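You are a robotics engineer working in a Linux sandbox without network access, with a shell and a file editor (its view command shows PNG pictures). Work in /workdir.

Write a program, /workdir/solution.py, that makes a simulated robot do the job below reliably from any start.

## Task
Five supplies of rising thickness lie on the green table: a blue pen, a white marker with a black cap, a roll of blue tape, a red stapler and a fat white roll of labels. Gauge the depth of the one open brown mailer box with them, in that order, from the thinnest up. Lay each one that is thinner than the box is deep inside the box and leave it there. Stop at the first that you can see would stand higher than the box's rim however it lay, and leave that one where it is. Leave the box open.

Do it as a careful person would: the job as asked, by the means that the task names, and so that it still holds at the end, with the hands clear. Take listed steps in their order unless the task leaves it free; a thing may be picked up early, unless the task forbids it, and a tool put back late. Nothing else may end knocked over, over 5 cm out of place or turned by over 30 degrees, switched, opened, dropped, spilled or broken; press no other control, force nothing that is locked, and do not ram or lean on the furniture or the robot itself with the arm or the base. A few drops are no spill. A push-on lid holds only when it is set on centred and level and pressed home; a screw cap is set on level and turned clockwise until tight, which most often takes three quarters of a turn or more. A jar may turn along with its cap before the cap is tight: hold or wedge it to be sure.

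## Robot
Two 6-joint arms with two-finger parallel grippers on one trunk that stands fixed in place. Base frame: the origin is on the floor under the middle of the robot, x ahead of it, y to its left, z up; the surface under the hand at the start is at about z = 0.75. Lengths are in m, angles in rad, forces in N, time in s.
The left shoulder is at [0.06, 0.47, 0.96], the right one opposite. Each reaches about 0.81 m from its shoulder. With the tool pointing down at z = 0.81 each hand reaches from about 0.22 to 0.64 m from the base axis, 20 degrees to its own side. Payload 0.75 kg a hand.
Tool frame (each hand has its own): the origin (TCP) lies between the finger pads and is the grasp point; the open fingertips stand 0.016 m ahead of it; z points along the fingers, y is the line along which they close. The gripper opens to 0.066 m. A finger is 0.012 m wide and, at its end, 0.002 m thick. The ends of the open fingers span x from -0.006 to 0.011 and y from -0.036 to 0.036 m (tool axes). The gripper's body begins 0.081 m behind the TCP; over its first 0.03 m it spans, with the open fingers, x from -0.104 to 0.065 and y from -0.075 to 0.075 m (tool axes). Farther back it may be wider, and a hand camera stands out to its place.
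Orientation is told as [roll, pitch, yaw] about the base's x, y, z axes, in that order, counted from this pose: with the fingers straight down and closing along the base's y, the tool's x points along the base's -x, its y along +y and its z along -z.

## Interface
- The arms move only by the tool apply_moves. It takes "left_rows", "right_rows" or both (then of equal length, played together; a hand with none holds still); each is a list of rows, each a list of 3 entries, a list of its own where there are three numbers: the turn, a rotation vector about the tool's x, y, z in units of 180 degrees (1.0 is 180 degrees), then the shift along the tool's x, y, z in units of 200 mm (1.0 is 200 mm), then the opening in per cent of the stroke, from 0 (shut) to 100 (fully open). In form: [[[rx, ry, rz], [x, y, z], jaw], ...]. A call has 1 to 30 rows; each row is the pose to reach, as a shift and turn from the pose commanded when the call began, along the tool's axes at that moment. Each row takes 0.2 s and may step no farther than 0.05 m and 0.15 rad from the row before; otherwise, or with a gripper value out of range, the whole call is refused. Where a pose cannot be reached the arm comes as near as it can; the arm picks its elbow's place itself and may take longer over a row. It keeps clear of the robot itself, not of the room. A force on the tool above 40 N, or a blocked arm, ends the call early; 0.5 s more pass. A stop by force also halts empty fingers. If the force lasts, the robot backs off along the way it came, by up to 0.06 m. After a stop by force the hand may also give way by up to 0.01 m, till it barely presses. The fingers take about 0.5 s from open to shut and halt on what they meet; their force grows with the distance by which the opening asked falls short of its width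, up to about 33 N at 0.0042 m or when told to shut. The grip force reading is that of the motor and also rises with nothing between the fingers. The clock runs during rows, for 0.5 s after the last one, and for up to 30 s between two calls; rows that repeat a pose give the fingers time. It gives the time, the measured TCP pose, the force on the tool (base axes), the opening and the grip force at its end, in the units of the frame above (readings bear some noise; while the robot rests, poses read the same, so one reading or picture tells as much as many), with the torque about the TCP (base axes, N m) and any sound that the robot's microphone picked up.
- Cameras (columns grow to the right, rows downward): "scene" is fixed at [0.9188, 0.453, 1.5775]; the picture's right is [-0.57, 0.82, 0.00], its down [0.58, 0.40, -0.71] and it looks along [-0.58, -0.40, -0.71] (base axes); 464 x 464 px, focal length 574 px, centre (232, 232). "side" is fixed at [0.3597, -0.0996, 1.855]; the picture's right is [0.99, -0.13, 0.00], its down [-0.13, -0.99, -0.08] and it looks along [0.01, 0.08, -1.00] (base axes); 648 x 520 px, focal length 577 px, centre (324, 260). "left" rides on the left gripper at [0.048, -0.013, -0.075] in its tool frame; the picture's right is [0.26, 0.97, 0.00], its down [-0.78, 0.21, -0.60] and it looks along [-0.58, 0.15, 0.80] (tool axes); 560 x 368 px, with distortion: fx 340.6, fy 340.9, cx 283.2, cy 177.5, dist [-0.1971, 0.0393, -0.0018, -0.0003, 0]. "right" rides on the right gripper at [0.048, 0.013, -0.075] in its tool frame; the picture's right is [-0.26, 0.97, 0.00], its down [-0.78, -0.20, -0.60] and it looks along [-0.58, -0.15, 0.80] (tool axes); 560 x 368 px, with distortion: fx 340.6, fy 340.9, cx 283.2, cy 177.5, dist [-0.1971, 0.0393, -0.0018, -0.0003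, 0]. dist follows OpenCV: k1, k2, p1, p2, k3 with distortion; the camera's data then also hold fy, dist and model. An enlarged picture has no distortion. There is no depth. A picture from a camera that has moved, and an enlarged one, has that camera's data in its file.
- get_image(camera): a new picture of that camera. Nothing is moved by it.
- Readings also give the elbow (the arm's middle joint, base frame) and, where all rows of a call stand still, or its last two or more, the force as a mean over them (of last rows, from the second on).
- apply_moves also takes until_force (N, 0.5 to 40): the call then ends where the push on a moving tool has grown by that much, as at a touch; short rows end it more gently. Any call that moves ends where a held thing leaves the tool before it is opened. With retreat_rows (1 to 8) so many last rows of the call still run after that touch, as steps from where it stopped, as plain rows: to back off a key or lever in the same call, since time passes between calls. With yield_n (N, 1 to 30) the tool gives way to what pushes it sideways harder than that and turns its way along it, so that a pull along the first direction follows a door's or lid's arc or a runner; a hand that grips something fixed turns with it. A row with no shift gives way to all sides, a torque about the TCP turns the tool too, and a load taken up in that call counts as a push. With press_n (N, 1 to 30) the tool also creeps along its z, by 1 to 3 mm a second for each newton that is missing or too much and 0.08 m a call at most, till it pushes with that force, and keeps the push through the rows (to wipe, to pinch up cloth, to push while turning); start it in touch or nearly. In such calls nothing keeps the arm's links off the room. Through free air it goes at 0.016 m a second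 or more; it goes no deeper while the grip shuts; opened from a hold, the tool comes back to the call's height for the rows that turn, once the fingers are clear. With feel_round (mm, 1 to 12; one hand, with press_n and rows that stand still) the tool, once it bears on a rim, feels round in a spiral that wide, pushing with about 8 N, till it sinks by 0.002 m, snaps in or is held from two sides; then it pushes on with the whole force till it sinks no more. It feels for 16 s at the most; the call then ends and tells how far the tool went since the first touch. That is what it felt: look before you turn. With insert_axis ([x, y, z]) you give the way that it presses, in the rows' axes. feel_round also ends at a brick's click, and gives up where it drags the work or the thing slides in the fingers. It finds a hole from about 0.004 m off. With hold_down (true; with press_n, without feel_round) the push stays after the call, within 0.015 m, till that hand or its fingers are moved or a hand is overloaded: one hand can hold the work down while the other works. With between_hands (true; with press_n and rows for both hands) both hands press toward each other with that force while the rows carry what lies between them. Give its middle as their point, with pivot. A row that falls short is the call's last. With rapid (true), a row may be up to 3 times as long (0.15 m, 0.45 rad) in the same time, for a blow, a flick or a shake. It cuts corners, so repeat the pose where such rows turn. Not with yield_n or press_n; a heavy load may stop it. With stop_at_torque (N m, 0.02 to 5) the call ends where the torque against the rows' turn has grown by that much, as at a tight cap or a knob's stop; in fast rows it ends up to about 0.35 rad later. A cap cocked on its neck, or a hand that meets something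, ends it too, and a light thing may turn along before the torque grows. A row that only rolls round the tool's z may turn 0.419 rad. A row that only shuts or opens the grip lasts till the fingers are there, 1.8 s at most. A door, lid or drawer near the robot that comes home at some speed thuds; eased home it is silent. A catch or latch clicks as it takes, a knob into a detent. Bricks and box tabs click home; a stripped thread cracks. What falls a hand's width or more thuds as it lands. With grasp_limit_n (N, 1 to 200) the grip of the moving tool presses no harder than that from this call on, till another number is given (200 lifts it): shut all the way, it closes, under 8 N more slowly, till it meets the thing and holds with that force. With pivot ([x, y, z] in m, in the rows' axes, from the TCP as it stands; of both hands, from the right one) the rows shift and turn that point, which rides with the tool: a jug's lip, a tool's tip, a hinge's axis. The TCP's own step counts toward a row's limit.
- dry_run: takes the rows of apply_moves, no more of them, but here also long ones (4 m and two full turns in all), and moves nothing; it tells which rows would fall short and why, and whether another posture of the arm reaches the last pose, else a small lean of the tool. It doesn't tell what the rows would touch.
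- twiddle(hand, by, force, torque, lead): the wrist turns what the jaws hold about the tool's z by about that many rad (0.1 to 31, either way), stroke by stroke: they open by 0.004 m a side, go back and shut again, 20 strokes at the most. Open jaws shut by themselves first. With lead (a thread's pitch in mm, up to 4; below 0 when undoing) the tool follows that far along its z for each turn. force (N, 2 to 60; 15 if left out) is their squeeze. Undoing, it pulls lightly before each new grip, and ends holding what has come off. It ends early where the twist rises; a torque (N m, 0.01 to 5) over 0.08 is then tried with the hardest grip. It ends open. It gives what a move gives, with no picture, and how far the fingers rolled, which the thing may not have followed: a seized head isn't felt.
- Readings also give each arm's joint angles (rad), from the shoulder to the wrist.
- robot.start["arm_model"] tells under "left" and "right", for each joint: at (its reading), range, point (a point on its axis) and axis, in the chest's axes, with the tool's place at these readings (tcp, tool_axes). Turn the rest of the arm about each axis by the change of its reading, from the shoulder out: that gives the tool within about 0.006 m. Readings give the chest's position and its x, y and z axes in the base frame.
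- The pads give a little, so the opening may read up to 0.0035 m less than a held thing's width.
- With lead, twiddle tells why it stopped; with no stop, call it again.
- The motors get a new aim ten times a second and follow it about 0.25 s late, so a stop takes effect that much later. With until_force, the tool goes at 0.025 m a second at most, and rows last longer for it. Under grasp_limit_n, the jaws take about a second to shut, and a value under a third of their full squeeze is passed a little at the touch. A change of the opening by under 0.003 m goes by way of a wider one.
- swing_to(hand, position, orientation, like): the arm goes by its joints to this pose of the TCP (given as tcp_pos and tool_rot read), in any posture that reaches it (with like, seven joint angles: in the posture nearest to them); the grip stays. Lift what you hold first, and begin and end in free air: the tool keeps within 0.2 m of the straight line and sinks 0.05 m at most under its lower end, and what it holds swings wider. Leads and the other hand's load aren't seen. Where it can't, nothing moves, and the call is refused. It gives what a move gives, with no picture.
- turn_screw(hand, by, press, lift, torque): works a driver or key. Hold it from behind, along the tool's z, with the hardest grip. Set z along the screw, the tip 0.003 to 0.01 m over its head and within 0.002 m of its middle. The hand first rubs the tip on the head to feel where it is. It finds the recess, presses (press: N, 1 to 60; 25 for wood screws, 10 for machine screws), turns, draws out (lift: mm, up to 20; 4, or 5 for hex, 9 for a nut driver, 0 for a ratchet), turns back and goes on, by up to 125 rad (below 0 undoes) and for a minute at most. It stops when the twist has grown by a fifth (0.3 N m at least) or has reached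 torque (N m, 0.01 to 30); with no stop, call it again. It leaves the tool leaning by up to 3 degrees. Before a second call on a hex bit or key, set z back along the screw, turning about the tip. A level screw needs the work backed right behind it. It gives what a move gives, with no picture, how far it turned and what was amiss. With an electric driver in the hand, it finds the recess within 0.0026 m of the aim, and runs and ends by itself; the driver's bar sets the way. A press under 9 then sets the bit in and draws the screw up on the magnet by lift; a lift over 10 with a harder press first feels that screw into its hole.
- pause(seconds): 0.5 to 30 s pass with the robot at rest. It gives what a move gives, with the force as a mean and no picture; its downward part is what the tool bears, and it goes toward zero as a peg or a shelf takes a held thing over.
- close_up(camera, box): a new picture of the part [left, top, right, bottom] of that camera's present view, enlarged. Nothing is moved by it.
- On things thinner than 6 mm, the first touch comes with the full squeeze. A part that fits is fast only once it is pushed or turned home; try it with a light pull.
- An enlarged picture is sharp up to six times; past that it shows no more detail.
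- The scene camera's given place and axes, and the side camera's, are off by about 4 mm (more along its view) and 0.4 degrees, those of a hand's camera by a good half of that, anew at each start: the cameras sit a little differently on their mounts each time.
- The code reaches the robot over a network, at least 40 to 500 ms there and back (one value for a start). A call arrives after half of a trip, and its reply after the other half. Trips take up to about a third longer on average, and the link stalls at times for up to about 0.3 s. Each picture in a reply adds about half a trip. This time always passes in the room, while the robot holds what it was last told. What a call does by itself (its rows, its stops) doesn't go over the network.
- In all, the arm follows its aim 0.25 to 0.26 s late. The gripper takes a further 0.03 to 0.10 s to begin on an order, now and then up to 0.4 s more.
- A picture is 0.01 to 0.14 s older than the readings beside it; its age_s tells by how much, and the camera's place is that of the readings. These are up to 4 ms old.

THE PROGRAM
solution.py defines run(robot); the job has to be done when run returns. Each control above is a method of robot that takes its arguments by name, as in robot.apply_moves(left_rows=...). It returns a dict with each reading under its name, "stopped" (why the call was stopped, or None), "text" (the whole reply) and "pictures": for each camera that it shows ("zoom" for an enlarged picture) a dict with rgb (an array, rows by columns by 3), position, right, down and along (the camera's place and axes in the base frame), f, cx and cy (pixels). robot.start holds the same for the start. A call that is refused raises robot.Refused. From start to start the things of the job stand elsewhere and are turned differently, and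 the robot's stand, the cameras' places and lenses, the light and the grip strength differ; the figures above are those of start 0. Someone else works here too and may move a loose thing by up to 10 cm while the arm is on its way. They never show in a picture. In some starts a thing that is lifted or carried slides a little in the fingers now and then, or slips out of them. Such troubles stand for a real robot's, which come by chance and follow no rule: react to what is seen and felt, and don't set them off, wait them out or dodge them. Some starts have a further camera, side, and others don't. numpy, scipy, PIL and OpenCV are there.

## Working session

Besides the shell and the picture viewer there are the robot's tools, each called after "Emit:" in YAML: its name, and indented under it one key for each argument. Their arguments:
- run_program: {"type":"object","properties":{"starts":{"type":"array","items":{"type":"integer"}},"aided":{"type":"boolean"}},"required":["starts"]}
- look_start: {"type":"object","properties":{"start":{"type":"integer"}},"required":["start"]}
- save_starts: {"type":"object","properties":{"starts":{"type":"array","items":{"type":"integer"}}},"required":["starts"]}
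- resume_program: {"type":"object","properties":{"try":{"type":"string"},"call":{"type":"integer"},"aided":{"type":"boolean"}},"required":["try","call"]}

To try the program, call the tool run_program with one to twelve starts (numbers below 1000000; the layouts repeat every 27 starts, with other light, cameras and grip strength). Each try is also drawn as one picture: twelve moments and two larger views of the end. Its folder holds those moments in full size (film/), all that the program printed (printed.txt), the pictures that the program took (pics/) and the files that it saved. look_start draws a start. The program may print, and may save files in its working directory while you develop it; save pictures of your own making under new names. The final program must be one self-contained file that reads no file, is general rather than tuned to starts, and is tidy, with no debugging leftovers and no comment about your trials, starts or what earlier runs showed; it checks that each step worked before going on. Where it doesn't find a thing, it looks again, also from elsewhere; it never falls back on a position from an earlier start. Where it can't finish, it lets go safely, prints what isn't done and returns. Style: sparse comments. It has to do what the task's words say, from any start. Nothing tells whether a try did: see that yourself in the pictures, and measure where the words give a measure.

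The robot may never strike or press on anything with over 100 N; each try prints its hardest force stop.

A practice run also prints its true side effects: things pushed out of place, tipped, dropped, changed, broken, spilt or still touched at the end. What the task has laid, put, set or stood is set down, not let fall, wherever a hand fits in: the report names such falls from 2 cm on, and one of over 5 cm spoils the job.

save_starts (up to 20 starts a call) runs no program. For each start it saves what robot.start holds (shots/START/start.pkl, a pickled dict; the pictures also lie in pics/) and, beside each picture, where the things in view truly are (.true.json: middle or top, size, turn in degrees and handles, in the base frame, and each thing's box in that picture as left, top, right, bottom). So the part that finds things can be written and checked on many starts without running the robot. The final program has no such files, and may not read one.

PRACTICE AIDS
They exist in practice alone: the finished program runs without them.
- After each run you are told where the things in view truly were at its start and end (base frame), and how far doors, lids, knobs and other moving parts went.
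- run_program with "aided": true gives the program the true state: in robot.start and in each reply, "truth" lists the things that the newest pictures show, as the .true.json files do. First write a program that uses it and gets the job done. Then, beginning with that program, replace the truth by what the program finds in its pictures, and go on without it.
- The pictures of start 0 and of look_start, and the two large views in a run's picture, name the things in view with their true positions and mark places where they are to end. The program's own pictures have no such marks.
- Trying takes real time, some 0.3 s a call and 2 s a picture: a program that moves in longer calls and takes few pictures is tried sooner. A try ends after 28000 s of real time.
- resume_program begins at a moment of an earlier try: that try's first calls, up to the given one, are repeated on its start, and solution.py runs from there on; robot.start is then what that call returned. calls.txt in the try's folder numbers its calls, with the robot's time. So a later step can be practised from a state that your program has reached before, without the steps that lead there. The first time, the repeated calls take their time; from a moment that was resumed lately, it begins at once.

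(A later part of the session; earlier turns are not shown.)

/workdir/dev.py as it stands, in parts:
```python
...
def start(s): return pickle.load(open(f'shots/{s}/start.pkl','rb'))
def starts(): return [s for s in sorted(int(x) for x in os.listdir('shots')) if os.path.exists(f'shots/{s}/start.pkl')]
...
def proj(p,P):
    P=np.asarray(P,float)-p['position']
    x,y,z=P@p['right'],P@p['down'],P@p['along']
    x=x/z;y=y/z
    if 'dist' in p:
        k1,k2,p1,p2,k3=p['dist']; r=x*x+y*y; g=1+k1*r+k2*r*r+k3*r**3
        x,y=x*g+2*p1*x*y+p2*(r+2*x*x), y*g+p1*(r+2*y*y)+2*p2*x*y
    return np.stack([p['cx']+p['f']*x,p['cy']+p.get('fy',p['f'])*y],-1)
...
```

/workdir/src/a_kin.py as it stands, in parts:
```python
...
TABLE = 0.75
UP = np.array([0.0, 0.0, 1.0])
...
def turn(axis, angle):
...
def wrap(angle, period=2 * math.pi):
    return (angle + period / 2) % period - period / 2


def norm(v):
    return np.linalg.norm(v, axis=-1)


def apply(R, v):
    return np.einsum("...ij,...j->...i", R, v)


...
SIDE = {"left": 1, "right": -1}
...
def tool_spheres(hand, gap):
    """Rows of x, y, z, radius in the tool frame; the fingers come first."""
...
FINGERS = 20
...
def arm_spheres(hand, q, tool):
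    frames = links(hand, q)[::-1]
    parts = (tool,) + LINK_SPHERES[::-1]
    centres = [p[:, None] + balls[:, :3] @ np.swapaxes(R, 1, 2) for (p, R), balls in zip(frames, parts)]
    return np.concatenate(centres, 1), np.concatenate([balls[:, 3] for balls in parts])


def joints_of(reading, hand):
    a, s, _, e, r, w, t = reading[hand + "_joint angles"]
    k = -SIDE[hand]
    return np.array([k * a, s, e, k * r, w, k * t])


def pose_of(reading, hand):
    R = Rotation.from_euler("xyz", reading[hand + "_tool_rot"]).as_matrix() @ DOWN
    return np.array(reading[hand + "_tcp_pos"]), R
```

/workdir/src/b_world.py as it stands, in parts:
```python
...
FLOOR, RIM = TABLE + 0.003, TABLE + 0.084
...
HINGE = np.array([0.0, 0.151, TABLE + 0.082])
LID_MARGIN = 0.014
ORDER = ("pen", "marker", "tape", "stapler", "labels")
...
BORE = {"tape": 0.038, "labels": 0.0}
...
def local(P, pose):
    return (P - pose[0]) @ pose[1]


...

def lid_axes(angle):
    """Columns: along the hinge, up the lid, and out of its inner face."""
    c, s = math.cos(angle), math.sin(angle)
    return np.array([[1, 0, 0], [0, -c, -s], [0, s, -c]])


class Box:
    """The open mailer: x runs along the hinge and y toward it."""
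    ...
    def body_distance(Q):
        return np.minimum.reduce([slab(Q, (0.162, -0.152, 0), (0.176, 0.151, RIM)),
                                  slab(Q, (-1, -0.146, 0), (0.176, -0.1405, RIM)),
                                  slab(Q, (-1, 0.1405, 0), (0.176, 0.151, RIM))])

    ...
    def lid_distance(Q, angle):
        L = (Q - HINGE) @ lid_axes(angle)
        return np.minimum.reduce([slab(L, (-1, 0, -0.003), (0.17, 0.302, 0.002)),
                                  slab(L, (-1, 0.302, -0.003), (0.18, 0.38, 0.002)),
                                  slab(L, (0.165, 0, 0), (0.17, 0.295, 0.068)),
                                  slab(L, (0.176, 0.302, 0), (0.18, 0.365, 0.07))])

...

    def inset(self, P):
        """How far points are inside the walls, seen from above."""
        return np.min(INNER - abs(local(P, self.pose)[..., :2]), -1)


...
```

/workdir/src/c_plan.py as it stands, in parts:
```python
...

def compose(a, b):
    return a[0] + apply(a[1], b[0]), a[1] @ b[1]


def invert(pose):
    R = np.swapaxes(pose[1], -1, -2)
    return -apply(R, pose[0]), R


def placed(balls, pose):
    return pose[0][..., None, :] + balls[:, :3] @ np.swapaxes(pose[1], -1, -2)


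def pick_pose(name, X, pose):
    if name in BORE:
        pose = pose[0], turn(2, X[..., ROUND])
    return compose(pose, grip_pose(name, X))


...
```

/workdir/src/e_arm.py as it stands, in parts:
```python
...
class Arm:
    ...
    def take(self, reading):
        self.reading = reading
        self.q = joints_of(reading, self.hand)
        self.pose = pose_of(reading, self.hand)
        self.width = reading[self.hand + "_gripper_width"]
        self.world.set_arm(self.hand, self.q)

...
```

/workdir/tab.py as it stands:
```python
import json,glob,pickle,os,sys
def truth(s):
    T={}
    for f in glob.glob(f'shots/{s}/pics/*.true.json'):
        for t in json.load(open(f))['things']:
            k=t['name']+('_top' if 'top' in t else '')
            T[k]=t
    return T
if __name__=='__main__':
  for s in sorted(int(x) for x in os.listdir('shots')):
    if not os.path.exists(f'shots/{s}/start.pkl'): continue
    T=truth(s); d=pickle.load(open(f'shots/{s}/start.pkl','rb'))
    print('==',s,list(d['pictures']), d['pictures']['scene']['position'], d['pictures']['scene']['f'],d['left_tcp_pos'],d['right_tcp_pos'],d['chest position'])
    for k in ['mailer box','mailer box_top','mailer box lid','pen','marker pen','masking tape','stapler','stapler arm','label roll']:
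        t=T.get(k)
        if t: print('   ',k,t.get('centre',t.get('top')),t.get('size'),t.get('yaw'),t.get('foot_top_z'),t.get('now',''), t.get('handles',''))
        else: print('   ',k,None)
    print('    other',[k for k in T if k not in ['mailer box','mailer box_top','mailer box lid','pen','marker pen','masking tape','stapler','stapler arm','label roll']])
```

```bash
cd /workdir && cat > src/d_see.py <<'E'


# ---------------------------------------------------------------- pictures

BLUE, RED, WHITE, BLACK, GREEN, CARD = range(6)


def ramp(x, low, high):
    return np.clip((x - low) / (high - low), 0, 1)


def white_balance(rgb):
    pixels, gain = rgb[::3, ::3].reshape(-1, 3) + 1.0, np.ones(3)
    for limit in (0.3, 0.15):
        even = pixels * gain
        grey = (np.ptp(even, axis=1) < limit * even.max(1)) & (pixels.max(1) < 245) & (pixels.min(1) > 25)
        if grey.mean() > 0.02:
            gain = np.median(pixels[grey, 1:2] / pixels[grey], 0)
    return np.clip(gain, 0.87, 1.17)


def colours(rgb, gain):
    """How much each pixel is of each colour class, from 0 to 1."""
    r, g, b = np.moveaxis(cv2.GaussianBlur(rgb * gain.astype(np.float32), (0, 0), 0.6), -1, 0)
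    top = np.maximum.reduce([r, g, b])
    warm, yellow = (r - g) / (top + 8), (np.minimum(r, g) - b) / (top + 8)
    brown = np.maximum(ramp(warm, 0.04, 0.09), ramp(rgb[..., 0].astype(np.float32), 235, 250))
    green = (1 - brown) * ramp(yellow, 0.1, 0.24)
    card = brown * ramp(warm, 0.45, 0.35) * ramp(yellow, 0.07, 0.14)
    ground = green + card
    usual = np.average(top, weights=ground + 1e-4)
    light = (cv2.blur(top * ground, (61, 61)) + 0.15 * usual) / (cv2.blur(ground, (61, 61)) + 0.15)
    grey = ramp((top - np.minimum.reduce([r, g, b])) / (top + 30), 0.3, 0.16)
    return np.float32([ramp((b - r) / (top + 8), 0.08, 0.3) * ramp((b - g) / (top + 8), 0, 0.15),
                       ramp(warm, 0.2, 0.36) * ramp(yellow, 0.13, 0.07),
                       grey * ramp(top / np.minimum(light, 140), 0.9, 1.4),
                       ramp(yellow, 0.3, 0.14) * ramp(abs(r - b) / (top + 30), 0.34, 0.18)
                       * ramp(top / light, 1.0, 0.7),
                       green, card])


class View:
    """A picture without distortion, its colours, and the part of it that the arms leave in sight."""

    def __init__(self, camera, picture, reading, gain):
        self.camera, self.rgb, self.f = camera, picture["rgb"], picture["f"]
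        self.eye = np.array(picture["position"], float)
        self.axes = np.array([picture[k] for k in ("right", "down", "along")], float).T
        self.centre = np.array([picture["cx"], picture["cy"]]) - 0.5
        self.clear = np.ones(self.rgb.shape[:2], np.float32)
        if "dist" in picture:
            lens = np.array([[self.f, 0, self.centre[0]], [0, picture["fy"], self.centre[1]], [0, 0, 1]])
            wide = lens.copy()
            wide[0, 0] = wide[1, 1] = self.f = 0.92 * self.f
            self.rgb, self.clear = (cv2.undistort(image, lens, np.array(picture["dist"]), None, wide)
                                    for image in (self.rgb, self.clear))
        for hand in SIDE:
            self.hide_arm(hand, reading)
        self.colour = colours(self.rgb, gain)

    def hide_arm(self, hand, reading):
        tool = tool_spheres(hand, reading[hand + "_gripper_width"])
        centres, radii = arm_spheres(hand, joints_of(reading, hand)[None], tool)
        if hand == self.camera:
            centres, radii = placed(tool[:FINGERS], pose_of(reading, hand))[None], tool[:FINGERS, 3] - 0.005
        for centre, radius in zip(centres[0], radii + 0.005):
            depth = (centre - self.eye) @ self.axes[:, 2]
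            if depth > radius + 0.005:
                cv2.circle(self.clear, self.project(centre).round().astype(int).tolist(),
                           int(self.f * radius / depth), 0, -1)

    def project(self, P):
        Q = (P - self.eye) @ self.axes
        return np.where(Q[..., 2:] > 0.01, Q[..., :2] / np.maximum(Q[..., 2:], 0.01) * self.f + self.centre, -99)

    @staticmethod
    def read(image, pixels):
        rows = pixels.reshape(-1, *pixels.shape[-2:]).astype(np.float32)
        values = [cv2.remap(image, rows[k:k + 30000], None, cv2.INTER_LINEAR) for k in range(0, len(rows), 30000)]
        return np.concatenate(values).reshape(pixels.shape[:-1] + image.shape[2:])

    def edges(self, blur):
        """Strength and doubled direction of the edges of cardboard."""
        logs = cv2.GaussianBlur(np.log(self.rgb.astype(np.float32) + 20), (0, 0), 0.7)
        slope = (cv2.Sobel(logs, -1, 1, 0) + 1j * cv2.Sobel(logs, -1, 0, 1)) / 8
        z = (slope ** 2).mean(-1)
        z *= cv2.dilate(self.colour[CARD], np.ones((5, 5))) * self.clear / (abs(z) + 0.045 ** 2)
        return cv2.GaussianBlur(np.dstack([z.real, z.imag]).astype(np.float32), (0, 0), blur)


def climb(score, X, spread, rounds, rng, shrink=0.8):
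    """Refines each row of X toward a peak of the score."""
    for k in range(rounds):
        Y = X[:, None] + rng.normal(size=(len(X), 32, X.shape[1])) * spread * shrink ** k
        Y[:, 0] = X
        best = np.argsort(-score(Y.reshape(-1, X.shape[1])).reshape(len(X), -1), 1)[:, :4]
        X = np.array([0.4, 0.3, 0.2, 0.1]) @ np.take_along_axis(Y, best[..., None], 1)
    return X, score(X)


def distinct(X, score, apart, count):
    """The best rows of x, y, yaw that differ from each other."""
    picks = []
    while len(picks) < count and np.isfinite(score.max()):
        picks.append(X[score.argmax()])
        alike = (norm(X[:, :2] - picks[-1][:2]) < apart) & (abs(wrap(X[:, 2] - picks[-1][2])) < 0.4)
        score = np.where(alike, -np.inf, score)
    return np.array(picks)


# ---------------------------------------------------------------- finding the things

# A contour sample: centre, tangent, outward direction, half sizes and rounding of its section, colour, weight.
def rod(start, end, radius, colour, count, heights, half=(0, 0, 0), outer=(1, 1)):
    def at(x):
        return x, 0, np.interp(x, np.linspace(start, end, len(heights)), heights)

    rows = [(*at(x), 1, 0, 0, 0, s, 0, *half, radius, colour, 1)
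            for x in np.linspace(start, end, 2 * count + 1)[1::2] for s in (-1, 1)]
    tall = radius + half[2]
    return rows + [(*np.add(at(x), (0, 0, tall * (1 - free))), 0, 1, 0, s, 0, 0, 0, 0, 0.7 * tall * free, 0, colour, 2)
                   for x, s, free in zip((start, end), (-1, 1), outer)]


def ring(radius, low, high, colour, count, outward=1):
    return [(radius * c, radius * s, (low + high) / 2, -s, c, 0, outward * c, outward * s, 0,
             0, 0, (high - low) / 2, 0, colour, 1)
            for c, s in ((math.cos(a), math.sin(a)) for a in np.arange(count) * 2 * math.pi / count)]


CONTOUR = {name: np.array(rows) for name, rows in {
    "pen": rod(-0.062, 0.02, 0.0048, BLUE, 8, [0.005], outer=(1, 0))
    + rod(0.02, 0.054, 0.005, BLACK, 2, [0.005], outer=(0, 1)),
    "marker": rod(-0.058, 0.021, 0.0083, WHITE, 6, [0.009], outer=(0, 0))
    + rod(0.021, 0.0675, 0.009, BLACK, 4, [0.009], outer=(0, 1))
    + rod(-0.0675, -0.058, 0.0083, BLACK, 1, [0.009], outer=(1, 0)),
    "tape": ring(0.056, 0, 0.025, BLUE, 18) + ring(0.041, 0.025, 0.025, BLUE, 12, -1),
    "stapler": rod(-0.071, 0.069, 0.007, RED, 9, [0.046, 0.047, 0.044, 0.039, 0.033], (0, 0.009, 0.003)),
    "labels": ring(0.045, 0, 0.106, WHITE, 28)}.items()}
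# A point of one colour by which a thing is first noticed, and how wide the thing is there.
ANCHOR = {"pen": (BLUE, (-0.02, 0, 0.005), 0.01), "marker": (BLACK, (0.044, 0, 0.009), 0.018),
          "tape": (BLUE, (0.048, 0, 0.025), 0.016), "stapler": (RED, (0, 0, 0.044), 0.03),
          "labels": (WHITE, (0, 0, 0.07), 0.05)}
GROUND = np.stack(np.meshgrid(np.arange(0.15, 0.9, 0.004), np.arange(-0.66, 0.66, 0.004), indexing="ij"), -1)


def contour(name, eye, X):
    """Points of the thing's outline and their outward directions, for rows of x, y, yaw, z."""
    model = CONTOUR[name]
    R, p = turn(2, X[:, 2]), X[:, [0, 1, 3]]
    rays = model[:, :3] - (eye - p)[:, None] @ R
    out = np.cross(model[:, 3:6], rays)
    out *= (np.sign((out * model[:, 6:9]).sum(-1)) / (norm(out) + 1e-9))[..., None]
    points = model[:, :3] + np.sign(out) * model[:, 9:12] + out * model[:, 12:13]
    R = np.swapaxes(R, 1, 2)
    return points @ R + p[:, None], out @ R


def match(name, view, X, reaches, box=None):
    """Evidence for the thing at each pose: 1 for all of its outline, 0 for none in sight, less for a clash."""
    model = CONTOUR[name]
    points, out = contour(name, view.eye, X)
    total = 0
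    for reach in reaches:
        inner, outer = view.project(points - reach * out), view.project(points + reach * out)
        fit = np.zeros(points.shape[:2])
        for colour in np.unique(model[:, 13]).astype(int):
            mine = model[:, 13] == colour
            fit[:, mine] = view.read(view.colour[colour], inner[:, mine]) * (
                1 - view.read(view.colour[colour], outer[:, mine]))
        if name not in BORE:
            sides = np.flatnonzero(model[:, 3] == 1).reshape(-1, 2)
            fit[:, sides] = 0.35 * fit[:, sides] + 0.65 * fit[:, sides].min(-1, keepdims=True)
        total = total + fit / len(reaches)
    seen = view.read(view.clear, inner) * view.read(view.clear, outer)
    if box:
        seen = seen * ~box.hides(points, view.eye)
    return (seen * (total - 0.3)) @ model[:, 14] / model[:, 14].sum() / 0.7


def sight(name, view, rng, box, near=None, within=0.0):
    """Likely poses of a thing in one picture, as rows of x, y, yaw, z, and the evidence for each."""
    colour, anchor, width = ANCHOR[name]
    step = max(int(width / 0.012), 1)
    cells = GROUND[::step, ::step]
    P = np.dstack([cells, np.full(cells.shape[:2], TABLE + anchor[2])])
    pixels = view.project(P)
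    tint = view.read(view.colour[colour] * view.clear, pixels)
    size = int(3.5 * width / 0.004 / step) | 1
    stands_out = cv2.blur(tint, (2, 2)) * 0.3 + tint * 0.7 - cv2.blur(tint, (size, size))
    stands_out[(P[..., 0] > 0.72) & (box.inset(P) < 0)] = 0
    if near is not None:
        stands_out[norm(cells - near[:2]) > within + 0.075] = 0
    order = np.argsort(-stands_out, None)[:500]
    spots = P.reshape(-1, 3)[order[stands_out.flat[order] > 0.15]]
    if not len(spots):
        return np.zeros((0, 4)), np.zeros(0)
    yaws = np.arange(0, 2 * math.pi, {"labels": 9, "tape": 0.25}.get(name, 0.15))
    feet = (spots[:, None] - turn(2, yaws) @ np.array(anchor)).reshape(-1, 3)
    X = np.c_[feet[:, :2], np.tile(yaws, len(spots)) * (name not in BORE), feet[:, 2]]
    wide = min(0.4 * width, 0.008)
    score = np.concatenate([match(name, view, X[k:k + 4000], [wide]) for k in range(0, len(X), 4000)])
    X = distinct(X, score, 0.015, 8)
    fine = max(0.0015, 1.3 * norm(spots[0] - view.eye) / view.f)
    reaches = [min(fine, wide), wide]
    spread = np.array([0.004, 0.004, 0.07 * (name not in BORE), 0.003 * (view.camera in SIDE)])
    X, _ = climb(lambda Y: match(name, view, Y, reaches) - ((Y[:, 3] - TABLE) / 0.05) ** 2, X, spread, 10, rng)
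    score = match(name, view, X, reaches, box)
    order = np.argsort(-score)
    return X[order], score[order]


# ---------------------------------------------------------------- finding the box

def along_lines(lines):
    """Points every few centimetres on the lines, and the lines' directions there."""
    rows = []
    for a, b in np.array(lines):
        count = round(norm(b - a) / 0.04)
        rows += [(a + t * (b - a), (b - a) / norm(b - a)) for t in (np.arange(count) + 0.5) / count]
    return np.array(rows)


BODY_EDGES = along_lines(
    [((s * x, -y, z), (s * x, y, z)) for s in (-1, 1)
     for x, y, z in ((0.176, 0.15, RIM), (0.162, 0.14, RIM), (0.162, 0.14, FLOOR), (0.176, 0.15, TABLE))]
    + [((-0.162, y, z), (0.162, y, z)) for y, z in ((-0.146, RIM), (-0.1405, RIM), (-0.1405, FLOOR), (-0.146, TABLE),
                                                    (0.1405, FLOOR), (0.151, TABLE), (0.143, RIM))])
LID_EDGES = along_lines(
    [((-0.18, 0.38, 0), (0.18, 0.38, 0))]
    + [line for s in (-1, 1) for line in (((s * 0.17, 0, 0), (s * 0.17, 0.3, 0)),
                                          ((s * 0.168, 0.03, 0.066), (s * 0.168, 0.26, 0.066)),
                                          ((s * 0.18, 0.305, 0), (s * 0.18, 0.375, 0)))])
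BODY_FACES = np.array([(x, y, z) for x in (-0.145, 0, 0.145) for y in (-0.125, 0, 0.125) for z in (FLOOR, RIM)])
LID_FACES = np.array([(x, y, 0) for x in (-0.15, -0.05, 0.05, 0.15) for y in (0.08, 0.17, 0.26, 0.36)])


def box_points(X, body, lid):
    """Model points in the base frame, for rows of x, y, yaw, lid angle and extra height of the rim."""
    rise = X[:, 4, None, None] * UP
    points = np.concatenate([body + rise * (body[:, 2:] > RIM - 0.01),
                             lid @ np.swapaxes(lid_axes(X[:, 3]), 1, 2) + HINGE + rise], 1)
    return points @ turn(2, -X[:, 2]) + X[:, None, [0, 1, 1]] * (1, 1, 0)


def box_match(view, edges, X, use=slice(None)):
    """Edge support, summed over the chosen model points, and how much of the box's faces is not cardboard."""
    pixels, ahead = (view.project(box_points(X, *(e[:, 0] + t * e[:, 1] for e in (BODY_EDGES, LID_EDGES)))[:, use])
                     for t in (0, 0.005))
    u, v = np.moveaxis(ahead - pixels, -1, 0)
    found = view.read(edges, pixels)
    support = -(found[..., 0] * (u * u - v * v) + found[..., 1] * 2 * u * v) / (u * u + v * v + 0.05)
    other = view.read((1 - view.colour[CARD]) * view.clear, view.project(box_points(X, BODY_FACES, LID_FACES)))
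    return support.sum(1) / 100 - 0.6 * other.mean(1)


def fit_box(view, X, rng):
    """Refines guesses of the box in one picture; returns them with their scores."""
    rough, sharp = view.edges(2.5), view.edges(0.6)
    fitted = []
    for x in X:
        for edges, spread in ((rough, (0.008, 0.008, 0.04, 0, 0)), (sharp, (0.003, 0.003, 0.012, 0.012, 0))):
            points = box_points(x[None], BODY_EDGES[:, 0], LID_EDGES[:, 0])[0]
            use = ~Box(*x[:4]).hides(points, view.eye)
            (x,), (score,) = climb(lambda Y: box_match(view, edges, Y, use), x[None], np.array(spread), 10, rng)
        fitted.append((*x, score))
    return np.array(fitted)


def guess_box(views):
    grid = np.meshgrid(np.arange(0.4, 0.85, 0.016), np.arange(-0.3, 0.3, 0.016), np.arange(64) * math.pi / 32,
                       [OPEN_LID], [0])
    X = np.stack(grid, -1).reshape(-1, 5)
    score = 0
    for view in views:
        edges = view.edges(3.5) * 3
        score += np.concatenate([box_match(view, edges, part, slice(0, None, 3)) for part in np.array_split(X, 30)])
    return distinct(X, score, 0.03, 10)
E
python - <<'E'
import re
p='/workdir/src/b_world.py'; s=open(p).read()
s=s.replace('''    c, s = math.cos(angle), math.sin(angle)
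    return np.array([[1, 0, 0], [0, -c, -s], [0, s, -c]])''','''    return turn(0, math.pi - angle) * (1, 1, -1) * (1, 1, -1)''').replace(" * (1, 1, -1) * (1, 1, -1)","")
s=s.replace("LID_MARGIN = 0.014","OPEN_LID, LID_MARGIN = math.radians(112), 0.014")
s=s.replace('''    def inset(self, P):''','''    def hides(self, P, eye):
        """Whether the box stands between the points and an eye."""
        Q, way = local(P, self.pose), (eye - P) @ self.pose[1]
        steps = np.arange(0.003, 0.55, 0.0035)[:, None]
        Q = np.float32(Q[..., None, :] + np.minimum(steps / norm(way)[..., None, None], 1) * way[..., None, :])
        Q[..., 0] = abs(Q[..., 0])
        return np.minimum(self.body_distance(Q), self.lid_distance(Q, self.state[3])).min(-1) < -0.0004

    def inset(self, P):''')
s=s.replace('''def lid_axes(angle):''','''def compose(a, b):
    return a[0] + apply(a[1], b[0]), a[1] @ b[1]


def invert(pose):
    R = np.swapaxes(pose[1], -1, -2)
    return -apply(R, pose[0]), R


def placed(balls, pose):
    return pose[0][..., None, :] + balls[:, :3] @ np.swapaxes(pose[1], -1, -2)


def lid_axes(angle):''')
open(p,'w').write(s)
p='/workdir/src/c_plan.py'; s=open(p).read()
i=s.index('def compose'); j=s.index('def pick_pose'); s=s[:i]+s[j:]
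open(p,'w').write(s)
E
cat > lib.py <<'E'
from dev import *
import time
exec(''.join(open(f'/workdir/src/{n}.py').read() for n in ('a_kin','b_world','c_plan','d_see')))
np.set_printoptions(precision=3,suppress=True,linewidth=200)
NAMES={'pen':'pen','marker':'marker pen','tape':'masking tape','stapler':'stapler','labels':'label roll'}
def views(s):
    d=start(s); return {c:View(c,p,d,white_balance(p['rgb'])) for c,p in d['pictures'].items()}
def truebox(s):
    T=truth(s);t=T['mailer box_top']; return Box(*t['top'][:2],math.radians(t['yaw']),math.radians(T['mailer box lid']['now']))
E
cat > t_box.py <<'E'
from lib import *
rng=np.random.default_rng(0)
print(lid_axes(1.955))
cams=sys.argv[1].split(',')
for s in [int(a) for a in sys.argv[2:]] or starts():
    V=views(s); b=truebox(s); t0=time.time()
    G=guess_box([V[c] for c in cams]); t1=time.time()
    F=np.array([fit_box(V[c],G,rng) for c in cams]); sc=F[:,:,5].sum(0); k=sc.argmax()
    far=(norm(F[0,:,:2]-F[0,k,:2])>.03)|(abs(wrap(F[0,:,2]-F[0,k,2]))>.3)
    print(s,'rank',k,'2nd %.2f'%(sc[far].max() if far.any() else -9),*[f'| {c} {(f[k,:2]-b.state[:2])*1000} {math.degrees(wrap(f[k,2]-b.state[2])):.1f} {math.degrees(f[k,3]-b.state[3]):.1f} sc {f[k,5]:.2f}' for c,f in zip(cams,F)],'t %.1f %.1f'%(t1-t0,time.time()-t1),flush=True)
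E
python t_box.py side,scene 0 1 2 3 9 12 13 17 18 25
```

```text
[[ 1.     0.     0.   ]
 [ 0.     0.375 -0.927]
 [ 0.     0.927  0.375]]
0 rank 2 2nd 0.50 | side [ 5.625 -8.301] 0.8 1.2 sc 0.50 | scene [ 0.196 -5.697] 0.3 0.5 sc 0.31 t 2.7 0.5
1 rank 2 2nd 0.61 | side [2.283 1.41 ] -0.1 0.5 sc 0.53 | scene [10.376 -0.086] -0.5 -2.0 sc 0.40 t 2.3 0.5
2 rank 0 2nd 0.71 | side [-7.91   3.763] -0.1 0.8 sc 0.42 | scene [-8.693  3.34 ] 0.7 -0.3 sc 0.44 t 2.2 0.6
3 rank 4 2nd 0.78 | side [ 9.692 -4.889] 0.1 0.8 sc 0.43 | scene [-2.044  7.047] -0.4 -0.3 sc 0.55 t 2.4 0.5
9 rank 2 2nd 0.76 | side [ -1.816 -12.419] 0.3 -0.1 sc 0.45 | scene [ -8.15  -12.645] 0.2 0.0 sc 0.53 t 2.3 0.5
12 rank 7 2nd 0.57 | side [0.655 3.307] 2.1 -0.6 sc 0.47 | scene [1.138 0.365] 0.0 0.0 sc 0.45 t 2.0 0.5
13 rank 4 2nd 0.26 | side [ 0.536 -7.123] 0.4 1.2 sc 0.42 | scene [-0.257 -5.787] -0.7 0.1 sc 0.27 t 2.1 0.5
17 rank 2 2nd 0.76 | side [ 2.806 -5.865] 0.4 0.7 sc 0.46 | scene [-9.157  1.76 ] 0.5 -0.1 sc 0.54 t 2.2 0.5
18 rank 3 2nd 0.29 | side [7.419 0.999] 0.2 -0.1 sc 0.59 | scene [-12.705  -8.648] 0.5 0.5 sc 0.30 t 2.1 0.5
25 rank 0 2nd 0.69 | side [-8.147 -5.156] 0.4 0.2 sc 0.46 | scene [ -2.381 -10.189] -0.2 0.4 sc 0.44 t 2.2 0.6
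```

```bash
cd /workdir && cat > t_box.py <<'E'
from lib import *
rng=np.random.default_rng(0)
cams=sys.argv[1].split(','); E=[]
for s in [int(a) for a in sys.argv[2:]] or starts():
    V=views(s); b=truebox(s); t0=time.time()
    G=guess_box([V[c] for c in cams]); t1=time.time()
    F=np.array([fit_box(V[c],G,rng) for c in cams]); sc=F[:,:,5].sum(0); k=sc.argmax()
    far=(norm(F[0,:,:2]-F[0,k,:2])>.03)|(abs(wrap(F[0,:,2]-F[0,k,2]))>.3)
    j=np.where(far,sc,-9).argmax()
    e=[[*((f[k,:2]-b.state[:2])*1000)@b.pose[1][:2,:2],math.degrees(wrap(f[k,2]-b.state[2])),math.degrees(f[k,3]-b.state[3])] for f in F]; 
    bad=abs(np.array(e)).max()>25
    if not bad: E.append(e)
    print('BAD' if bad else '   ',s,'rank',k,'best %.2f 2nd %.2f'%(sc[k],sc[j]),np.round((F[0,j,:2]-b.state[:2])*1000),round(math.degrees(wrap(F[0,j,2]-b.state[2]))),*[f'| {np.round(x,1)} sc {f[k,5]:.2f}' for x,f in zip(e,F)],flush=True)
E=np.array(E); print('mean',E.mean(0),'\nsd',E.std(0),'\navg sd',E.mean(1).std(0))
E
OMP_NUM_THREADS=1 python t_box.py side,scene > v/o1.txt & OMP_NUM_THREADS=1 python t_box.py scene > v/o2.txt; wait; cat v/o1.txt; cut -c1-100 v/o2.txt | grep -v "^   .*rank [0-3]"
```

```text
    0 rank 2 best 0.81 2nd 0.50 [54. -2.] 1 | [ 4.7 -8.8  0.8  1.2] sc 0.50 | [-0.4 -5.7  0.3  0.5] sc 0.31
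    1 rank 2 best 0.93 2nd 0.61 [  4. -33.] 1 | [-2.3 -1.3 -0.1  0.5] sc 0.53 | [-10.4   0.4  -0.5  -2. ] sc 0.40
    2 rank 0 best 0.86 2nd 0.71 [ -6. -31.] 0 | [ 7.7 -4.2 -0.1  0.8] sc 0.42 | [ 8.5 -3.8  0.7 -0.3] sc 0.44
    3 rank 4 best 0.97 2nd 0.78 [-30.  -4.] 1 | [-4.7 -9.8  0.1  0.8] sc 0.43 | [ 7.   2.2 -0.4 -0.3] sc 0.55
    4 rank 8 best 0.76 2nd 0.45 [-29. -24.] 90 | [ 5.7  1.9 -0.3  0.1] sc 0.30 | [7.8 3.9 0.5 0.9] sc 0.45
    0 rank 5 best 0.30 2nd 0.23 [-26.   9.] -90 | [-11.6  -5.7   0.2   0.5] sc 0.30
    3 rank 6 best 0.55 2nd 0.33 [-1.  7.] 180 | [ 7.2  1.9 -0.4 -0.3] sc 0.55
    4 rank 4 best 0.45 2nd 0.23 [-29. -31.] 90 | [7.8 3.5 0.6 1. ] sc 0.45Traceback (most recent call last):
  File "/workdir/t_box.py", line 5, in <module>
    V=views(s); b=truebox(s); t0=time.time()
                  ~~~~~~~^^^
  File "/workdir/lib.py", line 9, in truebox
    T=truth(s);t=T['mailer box_top']; return Box(*t['top'][:2],math.radians(t['yaw']),math.radians(T['mailer box lid']['now']))
                                                                                                   ~^^^^^^^^^^^^^^^^^^
KeyError: 'mailer box lid'
Traceback (most recent call last):
  File "/workdir/t_box.py", line 5, in <module>
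    V=views(s); b=truebox(s); t0=time.time()
                  ~~~~~~~^^^
  File "/workdir/lib.py", line 9, in truebox
    T=truth(s);t=T['mailer box_top']; return Box(*t['top'][:2],math.radians(t['yaw']),math.radians(T['mailer box lid']['now']))
                                                                                                   ~^^^^^^^^^^^^^^^^^^
KeyError: 'mailer box lid'
```

```bash
cd /workdir && sed -i "s/math.radians(T\['mailer box lid'\]\['now'\])/math.radians(T.get('mailer box lid',{'now':112.2})['now'])/" lib.py && (OMP_NUM_THREADS=1 python t_box.py side,scene > v/o1.txt & OMP_NUM_THREADS=1 python t_box.py scene > v/o2.txt; wait); cat v/o1.txt; cut -c1-100 v/o2.txt | grep -v "^   .*rank [0-3]"
```

```text
    0 rank 2 best 0.81 2nd 0.50 [54. -2.] 1 | [ 4.7 -8.8  0.8  1.2] sc 0.50 | [-0.4 -5.7  0.3  0.5] sc 0.31
    1 rank 2 best 0.93 2nd 0.61 [  4. -33.] 1 | [-2.3 -1.3 -0.1  0.5] sc 0.53 | [-10.4   0.4  -0.5  -2. ] sc 0.40
    2 rank 0 best 0.86 2nd 0.71 [ -6. -31.] 0 | [ 7.7 -4.2 -0.1  0.8] sc 0.42 | [ 8.5 -3.8  0.7 -0.3] sc 0.44
    3 rank 4 best 0.97 2nd 0.78 [-30.  -4.] 1 | [-4.7 -9.8  0.1  0.8] sc 0.43 | [ 7.   2.2 -0.4 -0.3] sc 0.55
    4 rank 8 best 0.76 2nd 0.45 [-29. -24.] 90 | [ 5.7  1.9 -0.3  0.1] sc 0.30 | [7.8 3.9 0.5 0.9] sc 0.45
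    5 rank 3 best 0.99 2nd 0.28 [1. 5.] -179 | [-18.4  -0.9   0.6  -0.3] sc 0.46 | [-12.4   1.2   0.6   0.1] sc 0.54
    6 rank 8 best 1.07 2nd 0.86 [-1. 42.] -1 | [-1.8 -3.9 -0.8  2. ] sc 0.46 | [-5.  -8.2  0.2 -0.7] sc 0.61
    7 rank 0 best 0.91 2nd 0.57 [-6. 51.] 0 | [-1.9 -0.1  0.3  1.7] sc 0.46 | [ 7.7 -7.1  1.1 -0.1] sc 0.45
    8 rank 3 best 0.76 2nd 0.50 [64. -2.] 0 | [10.6  5.4 -0.  -0.3] sc 0.38 | [-0.9 -4.4 -0.9  0.8] sc 0.38
    9 rank 0 best 0.92 2nd 0.77 [-47.  -4.] -1 | [-12.7   1.3   0.8  -1.7] sc 0.42 | [-2.   6.4 -0.4  0.1] sc 0.50
    10 rank 1 best 0.79 2nd 0.61 [31. -3.] 3 | [ 4.9 -2.3  0.5 -1.3] sc 0.40 | [ 9.3 -3.8 -0.2 -0.4] sc 0.39
    12 rank 3 best 0.88 2nd 0.46 [ 9. -4.] -179 | [-3.1 -3.6  1.2  0.8] sc 0.43 | [-1.2  1.1  0.2  0. ] sc 0.45
    13 rank 0 best 0.69 2nd 0.39 [35.  3.] -5 | [6.9 0.4 0.6 1.6] sc 0.42 | [ 5.9 -0.9 -0.7  0.2] sc 0.27
    14 rank 9 best 1.11 2nd 0.61 [2. 2.] -180 | [-1.4 -0.4  0.  -0.9] sc 0.51 | [13.   0.4 -0.3  0.6] sc 0.60
    15 rank 7 best 0.84 2nd 0.54 [62. -7.] 0 | [ 7.5 -4.8  1.4  2.9] sc 0.32 | [ 3.   1.3  1.  -0.2] sc 0.52
    16 rank 4 best 0.93 2nd 0.38 [-1.  4.] 180 | [ 1.1 -3.6  0.  -0.2] sc 0.38 | [ 7.2  7.5  0.5 -0.2] sc 0.55
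    17 rank 3 best 0.99 2nd 0.76 [ 3. -6.] -179 | [-5.9 -3.   0.4  0.7] sc 0.46 | [-3.8  9.7  0.4 -0.2] sc 0.53
    18 rank 3 best 0.89 2nd 0.29 [-29.  30.] -88 | [ 7.3  0.1  0.1 -0.1] sc 0.59 | [-13.4  -7.6   0.5   0.6] sc 0.30
    19 rank 2 best 0.89 2nd 0.37 [-33.  35.] -90 | [ 2.9  6.6  1.3 -0.9] sc 0.57 | [-0.  -4.   0.4  0.2] sc 0.31
    20 rank 3 best 1.04 2nd 0.72 [3. 0.] -179 | [-0.2 -1.7  0.2  0.5] sc 0.47 | [ 7.2 -7.8  0.8  0.2] sc 0.57
    21 rank 7 best 0.62 2nd 0.35 [-24. -34.] 90 | [-6.4 -4.8 -0.4  1.4] sc 0.37 | [ 6.1 -6.   0.7 -0.2] sc 0.25
    22 rank 2 best 0.95 2nd 0.57 [-27. -37.] 90 | [-8.6  4.2 -0.1  0.2] sc 0.45 | [6.5 1.2 0.1 0.2] sc 0.50
    23 rank 2 best 0.78 2nd 0.46 [-30. -31.] 89 | [ 0.1  9.6  0.2 -0.8] sc 0.48 | [7.5 2.7 0.5 0.5] sc 0.30
    24 rank 2 best 0.92 2nd 0.48 [-12. -85.] 9 | [ 0.3 -1.   1.2  0.5] sc 0.51 | [-11.1   5.6   0.3  -0.7] sc 0.41
    25 rank 3 best 0.89 2nd 0.69 [-44. -12.] 0 | [-3.6  8.9  0.4  0.2] sc 0.46 | [-9.4  4.1 -0.2  0.3] sc 0.44
    26 rank 2 best 0.95 2nd 0.59 [-1. 38.] 0 | [ 6.3  2.1 -0.3  0.1] sc 0.53 | [ 6.9 -1.9 -0.3 -0.3] sc 0.42
    27 rank 0 best 0.82 2nd 0.73 [ 4. 35.] 0 | [-7.3  1.8 -0.   0.3] sc 0.36 | [-1.7 -0.3 -1.3  1.9] sc 0.47
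    28 rank 2 best 1.05 2nd 0.40 [-27. -29.] 90 | [ 3.4  9.  -0.6 -0.4] sc 0.49 | [ 5.1 -0.7  0.2  0.4] sc 0.56
    29 rank 1 best 0.85 2nd 0.42 [-28. -27.] 90 | [ 4.5 -5.8  0.9  1. ] sc 0.34 | [-1.1 -1.  -1.3 -2.9] sc 0.50
    30 rank 5 best 1.04 2nd 0.70 [ -7. -12.] 180 | [-0.8  8.  -0.6 -0.1] sc 0.48 | [16.4 -0.8  0.3  0.7] sc 0.56
    31 rank 1 best 0.76 2nd 0.42 [10.  3.] 179 | [ 3.3 -0.4 -0.5 -0.4] sc 0.35 | [ 1.5 -8.7 -1.5  0. ] sc 0.42
    32 rank 0 best 0.77 2nd 0.65 [19. 41.] 0 | [ 8.6 -2.5  0.5 -0.8] sc 0.30 | [ -2.  -10.1   1.3   0.2] sc 0.47
    33 rank 1 best 0.90 2nd 0.52 [-6. 83.] -2 | [ 2.   8.5 -0.5 -0.7] sc 0.51 | [ 5.7  1.2 -2.   0.7] sc 0.39
    35 rank 0 best 0.81 2nd 0.72 [ 5. 25.] 0 | [ 5.1 -5.1 -0.4  0.7] sc 0.39 | [7.7 1.4 0.5 0.2] sc 0.42
    36 rank 3 best 1.10 2nd 0.71 [ 7. -6.] 180 | [-6.7 -4.1 -0.1  0.2] sc 0.51 | [ 8.1 -1.7 -0.4 -0.1] sc 0.60
    37 rank 2 best 0.91 2nd 0.41 [57. -9.] 0 | [ 4.6 -7.2 -0.   0.2] sc 0.44 | [-2.5  2.8 -0.1 -0.7] sc 0.47
    39 rank 7 best 0.71 2nd 0.33 [35. 45.] 0 | [-1.   4.6 -0.1 -1.2] sc 0.35 | [ 3.7 -0.8  0.8  0.2] sc 0.37
    1001 rank 8 best 0.91 2nd 0.40 [-32. -37.] 89 | [ 8.4  2.9 -0.2 -0.2] sc 0.46 | [-1.2 -4.5 -0.7  2.2] sc 0.45
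    2503 rank 6 best 0.93 2nd 0.40 [-41.  44.] -88 | [ 0.8 -5.2  0.6  0.5] sc 0.50 | [10.   0.2  1.1 -1. ] sc 0.43
    7777 rank 8 best 1.18 2nd 0.58 [ -5. -70.] 2 | [ -1.4 -11.3  -0.4   0.5] sc 0.62 | [  7.1 -11.5   1.1   0. ] sc 0.56
    20011 rank 1 best 0.97 2nd 0.62 [-8. 83.] 0 | [-7.3 -2.1 -0.4  0.5] sc 0.53 | [ -7.5 -10.1  -1.5  -0.5] sc 0.44
    33333 rank 2 best 0.82 2nd 0.50 [ 8. -4.] -180 | [ 3.7  6.   1.2 -1. ] sc 0.36 | [ 4.2 -7.8  0.7  0.3] sc 0.46
    45002 rank 2 best 1.02 2nd 0.67 [ 1. -1.] -180 | [-0.9  0.6  0.7  0.6] sc 0.48 | [-8.2 -2.1  0.5  0. ] sc 0.54
    56789 rank 2 best 0.86 2nd 0.69 [-7. 42.] 1 | [-6.4  7.9  0.2 -0.2] sc 0.45 | [ 7.3 -2.7 -0.2  0.1] sc 0.40
    70001 rank 2 best 1.04 2nd 0.72 [  3. -12.] -179 | [-11.8  -1.4   0.6   0.4] sc 0.51 | [-1.6  2.9 -0.3  0.1] sc 0.53
    88888 rank 2 best 0.95 2nd 0.54 [8. 2.] 180 | [-8.3  0.1 -0.3  0.1] sc 0.53 | [-4.9  4.2  0.5 -0.6] sc 0.42
    100003 rank 1 best 0.99 2nd 0.72 [ 13. -40.] 0 | [-7.3 -2.6 -0.1 -0.2] sc 0.47 | [ 6.4  1.6 -0.5  0.6] sc 0.51
    234567 rank 9 best 1.05 2nd 0.54 [6. 2.] 180 | [ 4.7 -0.9  0.4  0.8] sc 0.59 | [-2.7 -0.9  0.2  0.2] sc 0.46
    345679 rank 2 best 1.02 2nd 0.71 [-0. -8.] -180 | [-7.6  3.5  0.1  0.2] sc 0.51 | [ 1.2  6.6  0.6 -0.5] sc 0.51
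    456790 rank 1 best 0.97 2nd 0.48 [-29. -26.] 90 | [-8.3  6.  -0.3  0.4] sc 0.45 | [  6.6 -11.5   0.6   2.1] sc 0.51
    567891 rank 0 best 0.90 2nd 0.37 [-33.  25.] -89 | [ 3.3 -6.7  0.4  0.7] sc 0.47 | [ 9.7 -3.7  0.8  0.1] sc 0.43
    678902 rank 0 best 0.92 2nd 0.48 [4. 4.] 180 | [-2.9 -5.6  0.2  0.2] sc 0.45 | [ 6.  4.  0. -0.] sc 0.47
    789013 rank 2 best 1.02 2nd 0.82 [33. -3.] 0 | [ 2.3 -3.7  0.6  0.7] sc 0.48 | [ 7.9 -4.4  1.2  0.5] sc 0.54
    890124 rank 2 best 0.91 2nd 0.45 [1. 6.] -180 | [-4.9 -1.   0.2  1.3] sc 0.47 | [-0.1 -1.5 -0.4 -1.2] sc 0.44
    901235 rank 4 best 1.08 2nd 0.43 [-30. -38.] 90 | [-2.7  6.  -0.5  0.1] sc 0.53 | [ 2.2 12.8  0.1 -0.5] sc 0.55
    999999 rank 1 best 0.94 2nd 0.76 [-7. 48.] 0 | [-0.5 -2.6  0.  -1.1] sc 0.47 | [ 5.1 -8.3 -0.9  0.3] sc 0.47
mean [[-0.652 -0.298  0.173  0.226]
 [ 2.183 -1.232  0.069  0.039]] 
sd [[6.063 4.991 0.525 0.85 ]
 [6.585 5.304 0.739 0.798]] 
avg sd [4.841 3.883 0.501 0.496]
    0 rank 5 best 0.30 2nd 0.23 [-26.   9.] -90 | [-11.6  -5.7   0.2   0.5] sc 0.30
    3 rank 6 best 0.55 2nd 0.33 [-1.  7.] 180 | [ 7.2  1.9 -0.4 -0.3] sc 0.55
    4 rank 4 best 0.45 2nd 0.23 [-29. -31.] 90 | [7.8 3.5 0.6 1. ] sc 0.45
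    6 rank 9 best 0.61 2nd 0.24 [ 11. 295.] 177 | [-5.2 -8.1  0.2 -1. ] sc 0.61
    8 rank 5 best 0.38 2nd 0.20 [10. 57.] 0 | [-1.1 -4.5 -0.8  1.3] sc 0.38
    14 rank 4 best 0.60 2nd 0.35 [-28.   2.] -178 | [13.   0.7 -0.3  0.3] sc 0.60
    18 rank 7 best 0.30 2nd 0.23 [-62. -15.] 3 | [-13.3  -7.5   0.4   0.5] sc 0.30
    21 rank 6 best 0.25 2nd 0.18 [-25. -30.] 90 | [ 6.5 -6.2  0.6  0.5] sc 0.25
    22 rank 4 best 0.50 2nd 0.33 [-30. -14.] 90 | [6.5 1.1 0.  0.2] sc 0.50
    25 rank 6 best 0.44 2nd 0.28 [ -2. -10.] -178 | [-9.5  4.5 -0.1  0.4] sc 0.44
    31 rank 7 best 0.42 2nd 0.29 [-11.   4.] 178 | [ 1.6 -8.9 -1.5  0.3] sc 0.42
    33 rank 4 best 0.39 2nd 0.30 [ 6. 55.] -1 | [ 5.7  1.3 -2.1  0.4] sc 0.39
    35 rank 8 best 0.42 2nd 0.21 [ 11. -58.] -2 | [7.6 1.5 0.5 0.4] sc 0.42
    36 rank 8 best 0.60 2nd 0.36 [3. 8.] 180 | [ 7.8 -1.3 -0.3 -0.2] sc 0.60
    37 rank 4 best 0.47 2nd 0.24 [50. -0.] 0 | [-2.2  2.3 -0.1 -0.7] sc 0.47
    20011 rank 6 best 0.45 2nd 0.26 [ 12. -53.] 0 | [ -8.5 -10.9  -0.9  -2.5] sc 0.45
    33333 rank 4 best 0.46 2nd 0.30 [22. 20.] -88 | [ 4.2 -7.8  0.6  0.4] sc 0.46
    45002 rank 6 best 0.54 2nd 0.32 [ 7. -7.] -179 | [-8.1 -2.2  0.6  0.1] sc 0.54
    234567 rank 6 best 0.44 2nd 0.38 [-19.  69.] 0 | [-11.2   2.2  -1.7   0.8] sc 0.44
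    567891 rank 4 best 0.43 2nd 0.33 [-8. 50.] 1 | [ 8.9 -4.1  1.  -1.9] sc 0.43
    901235 rank 4 best 0.55 2nd 0.21 [ -2. -11.] -180 | [ 2.2 12.9  0.1 -0.5] sc 0.55
mean [[ 1.246 -0.963  0.036 -0.121]] 
sd [[7.2   5.878 0.724 1.064]] 
avg sd [7.2   5.878 0.724 1.064]
```

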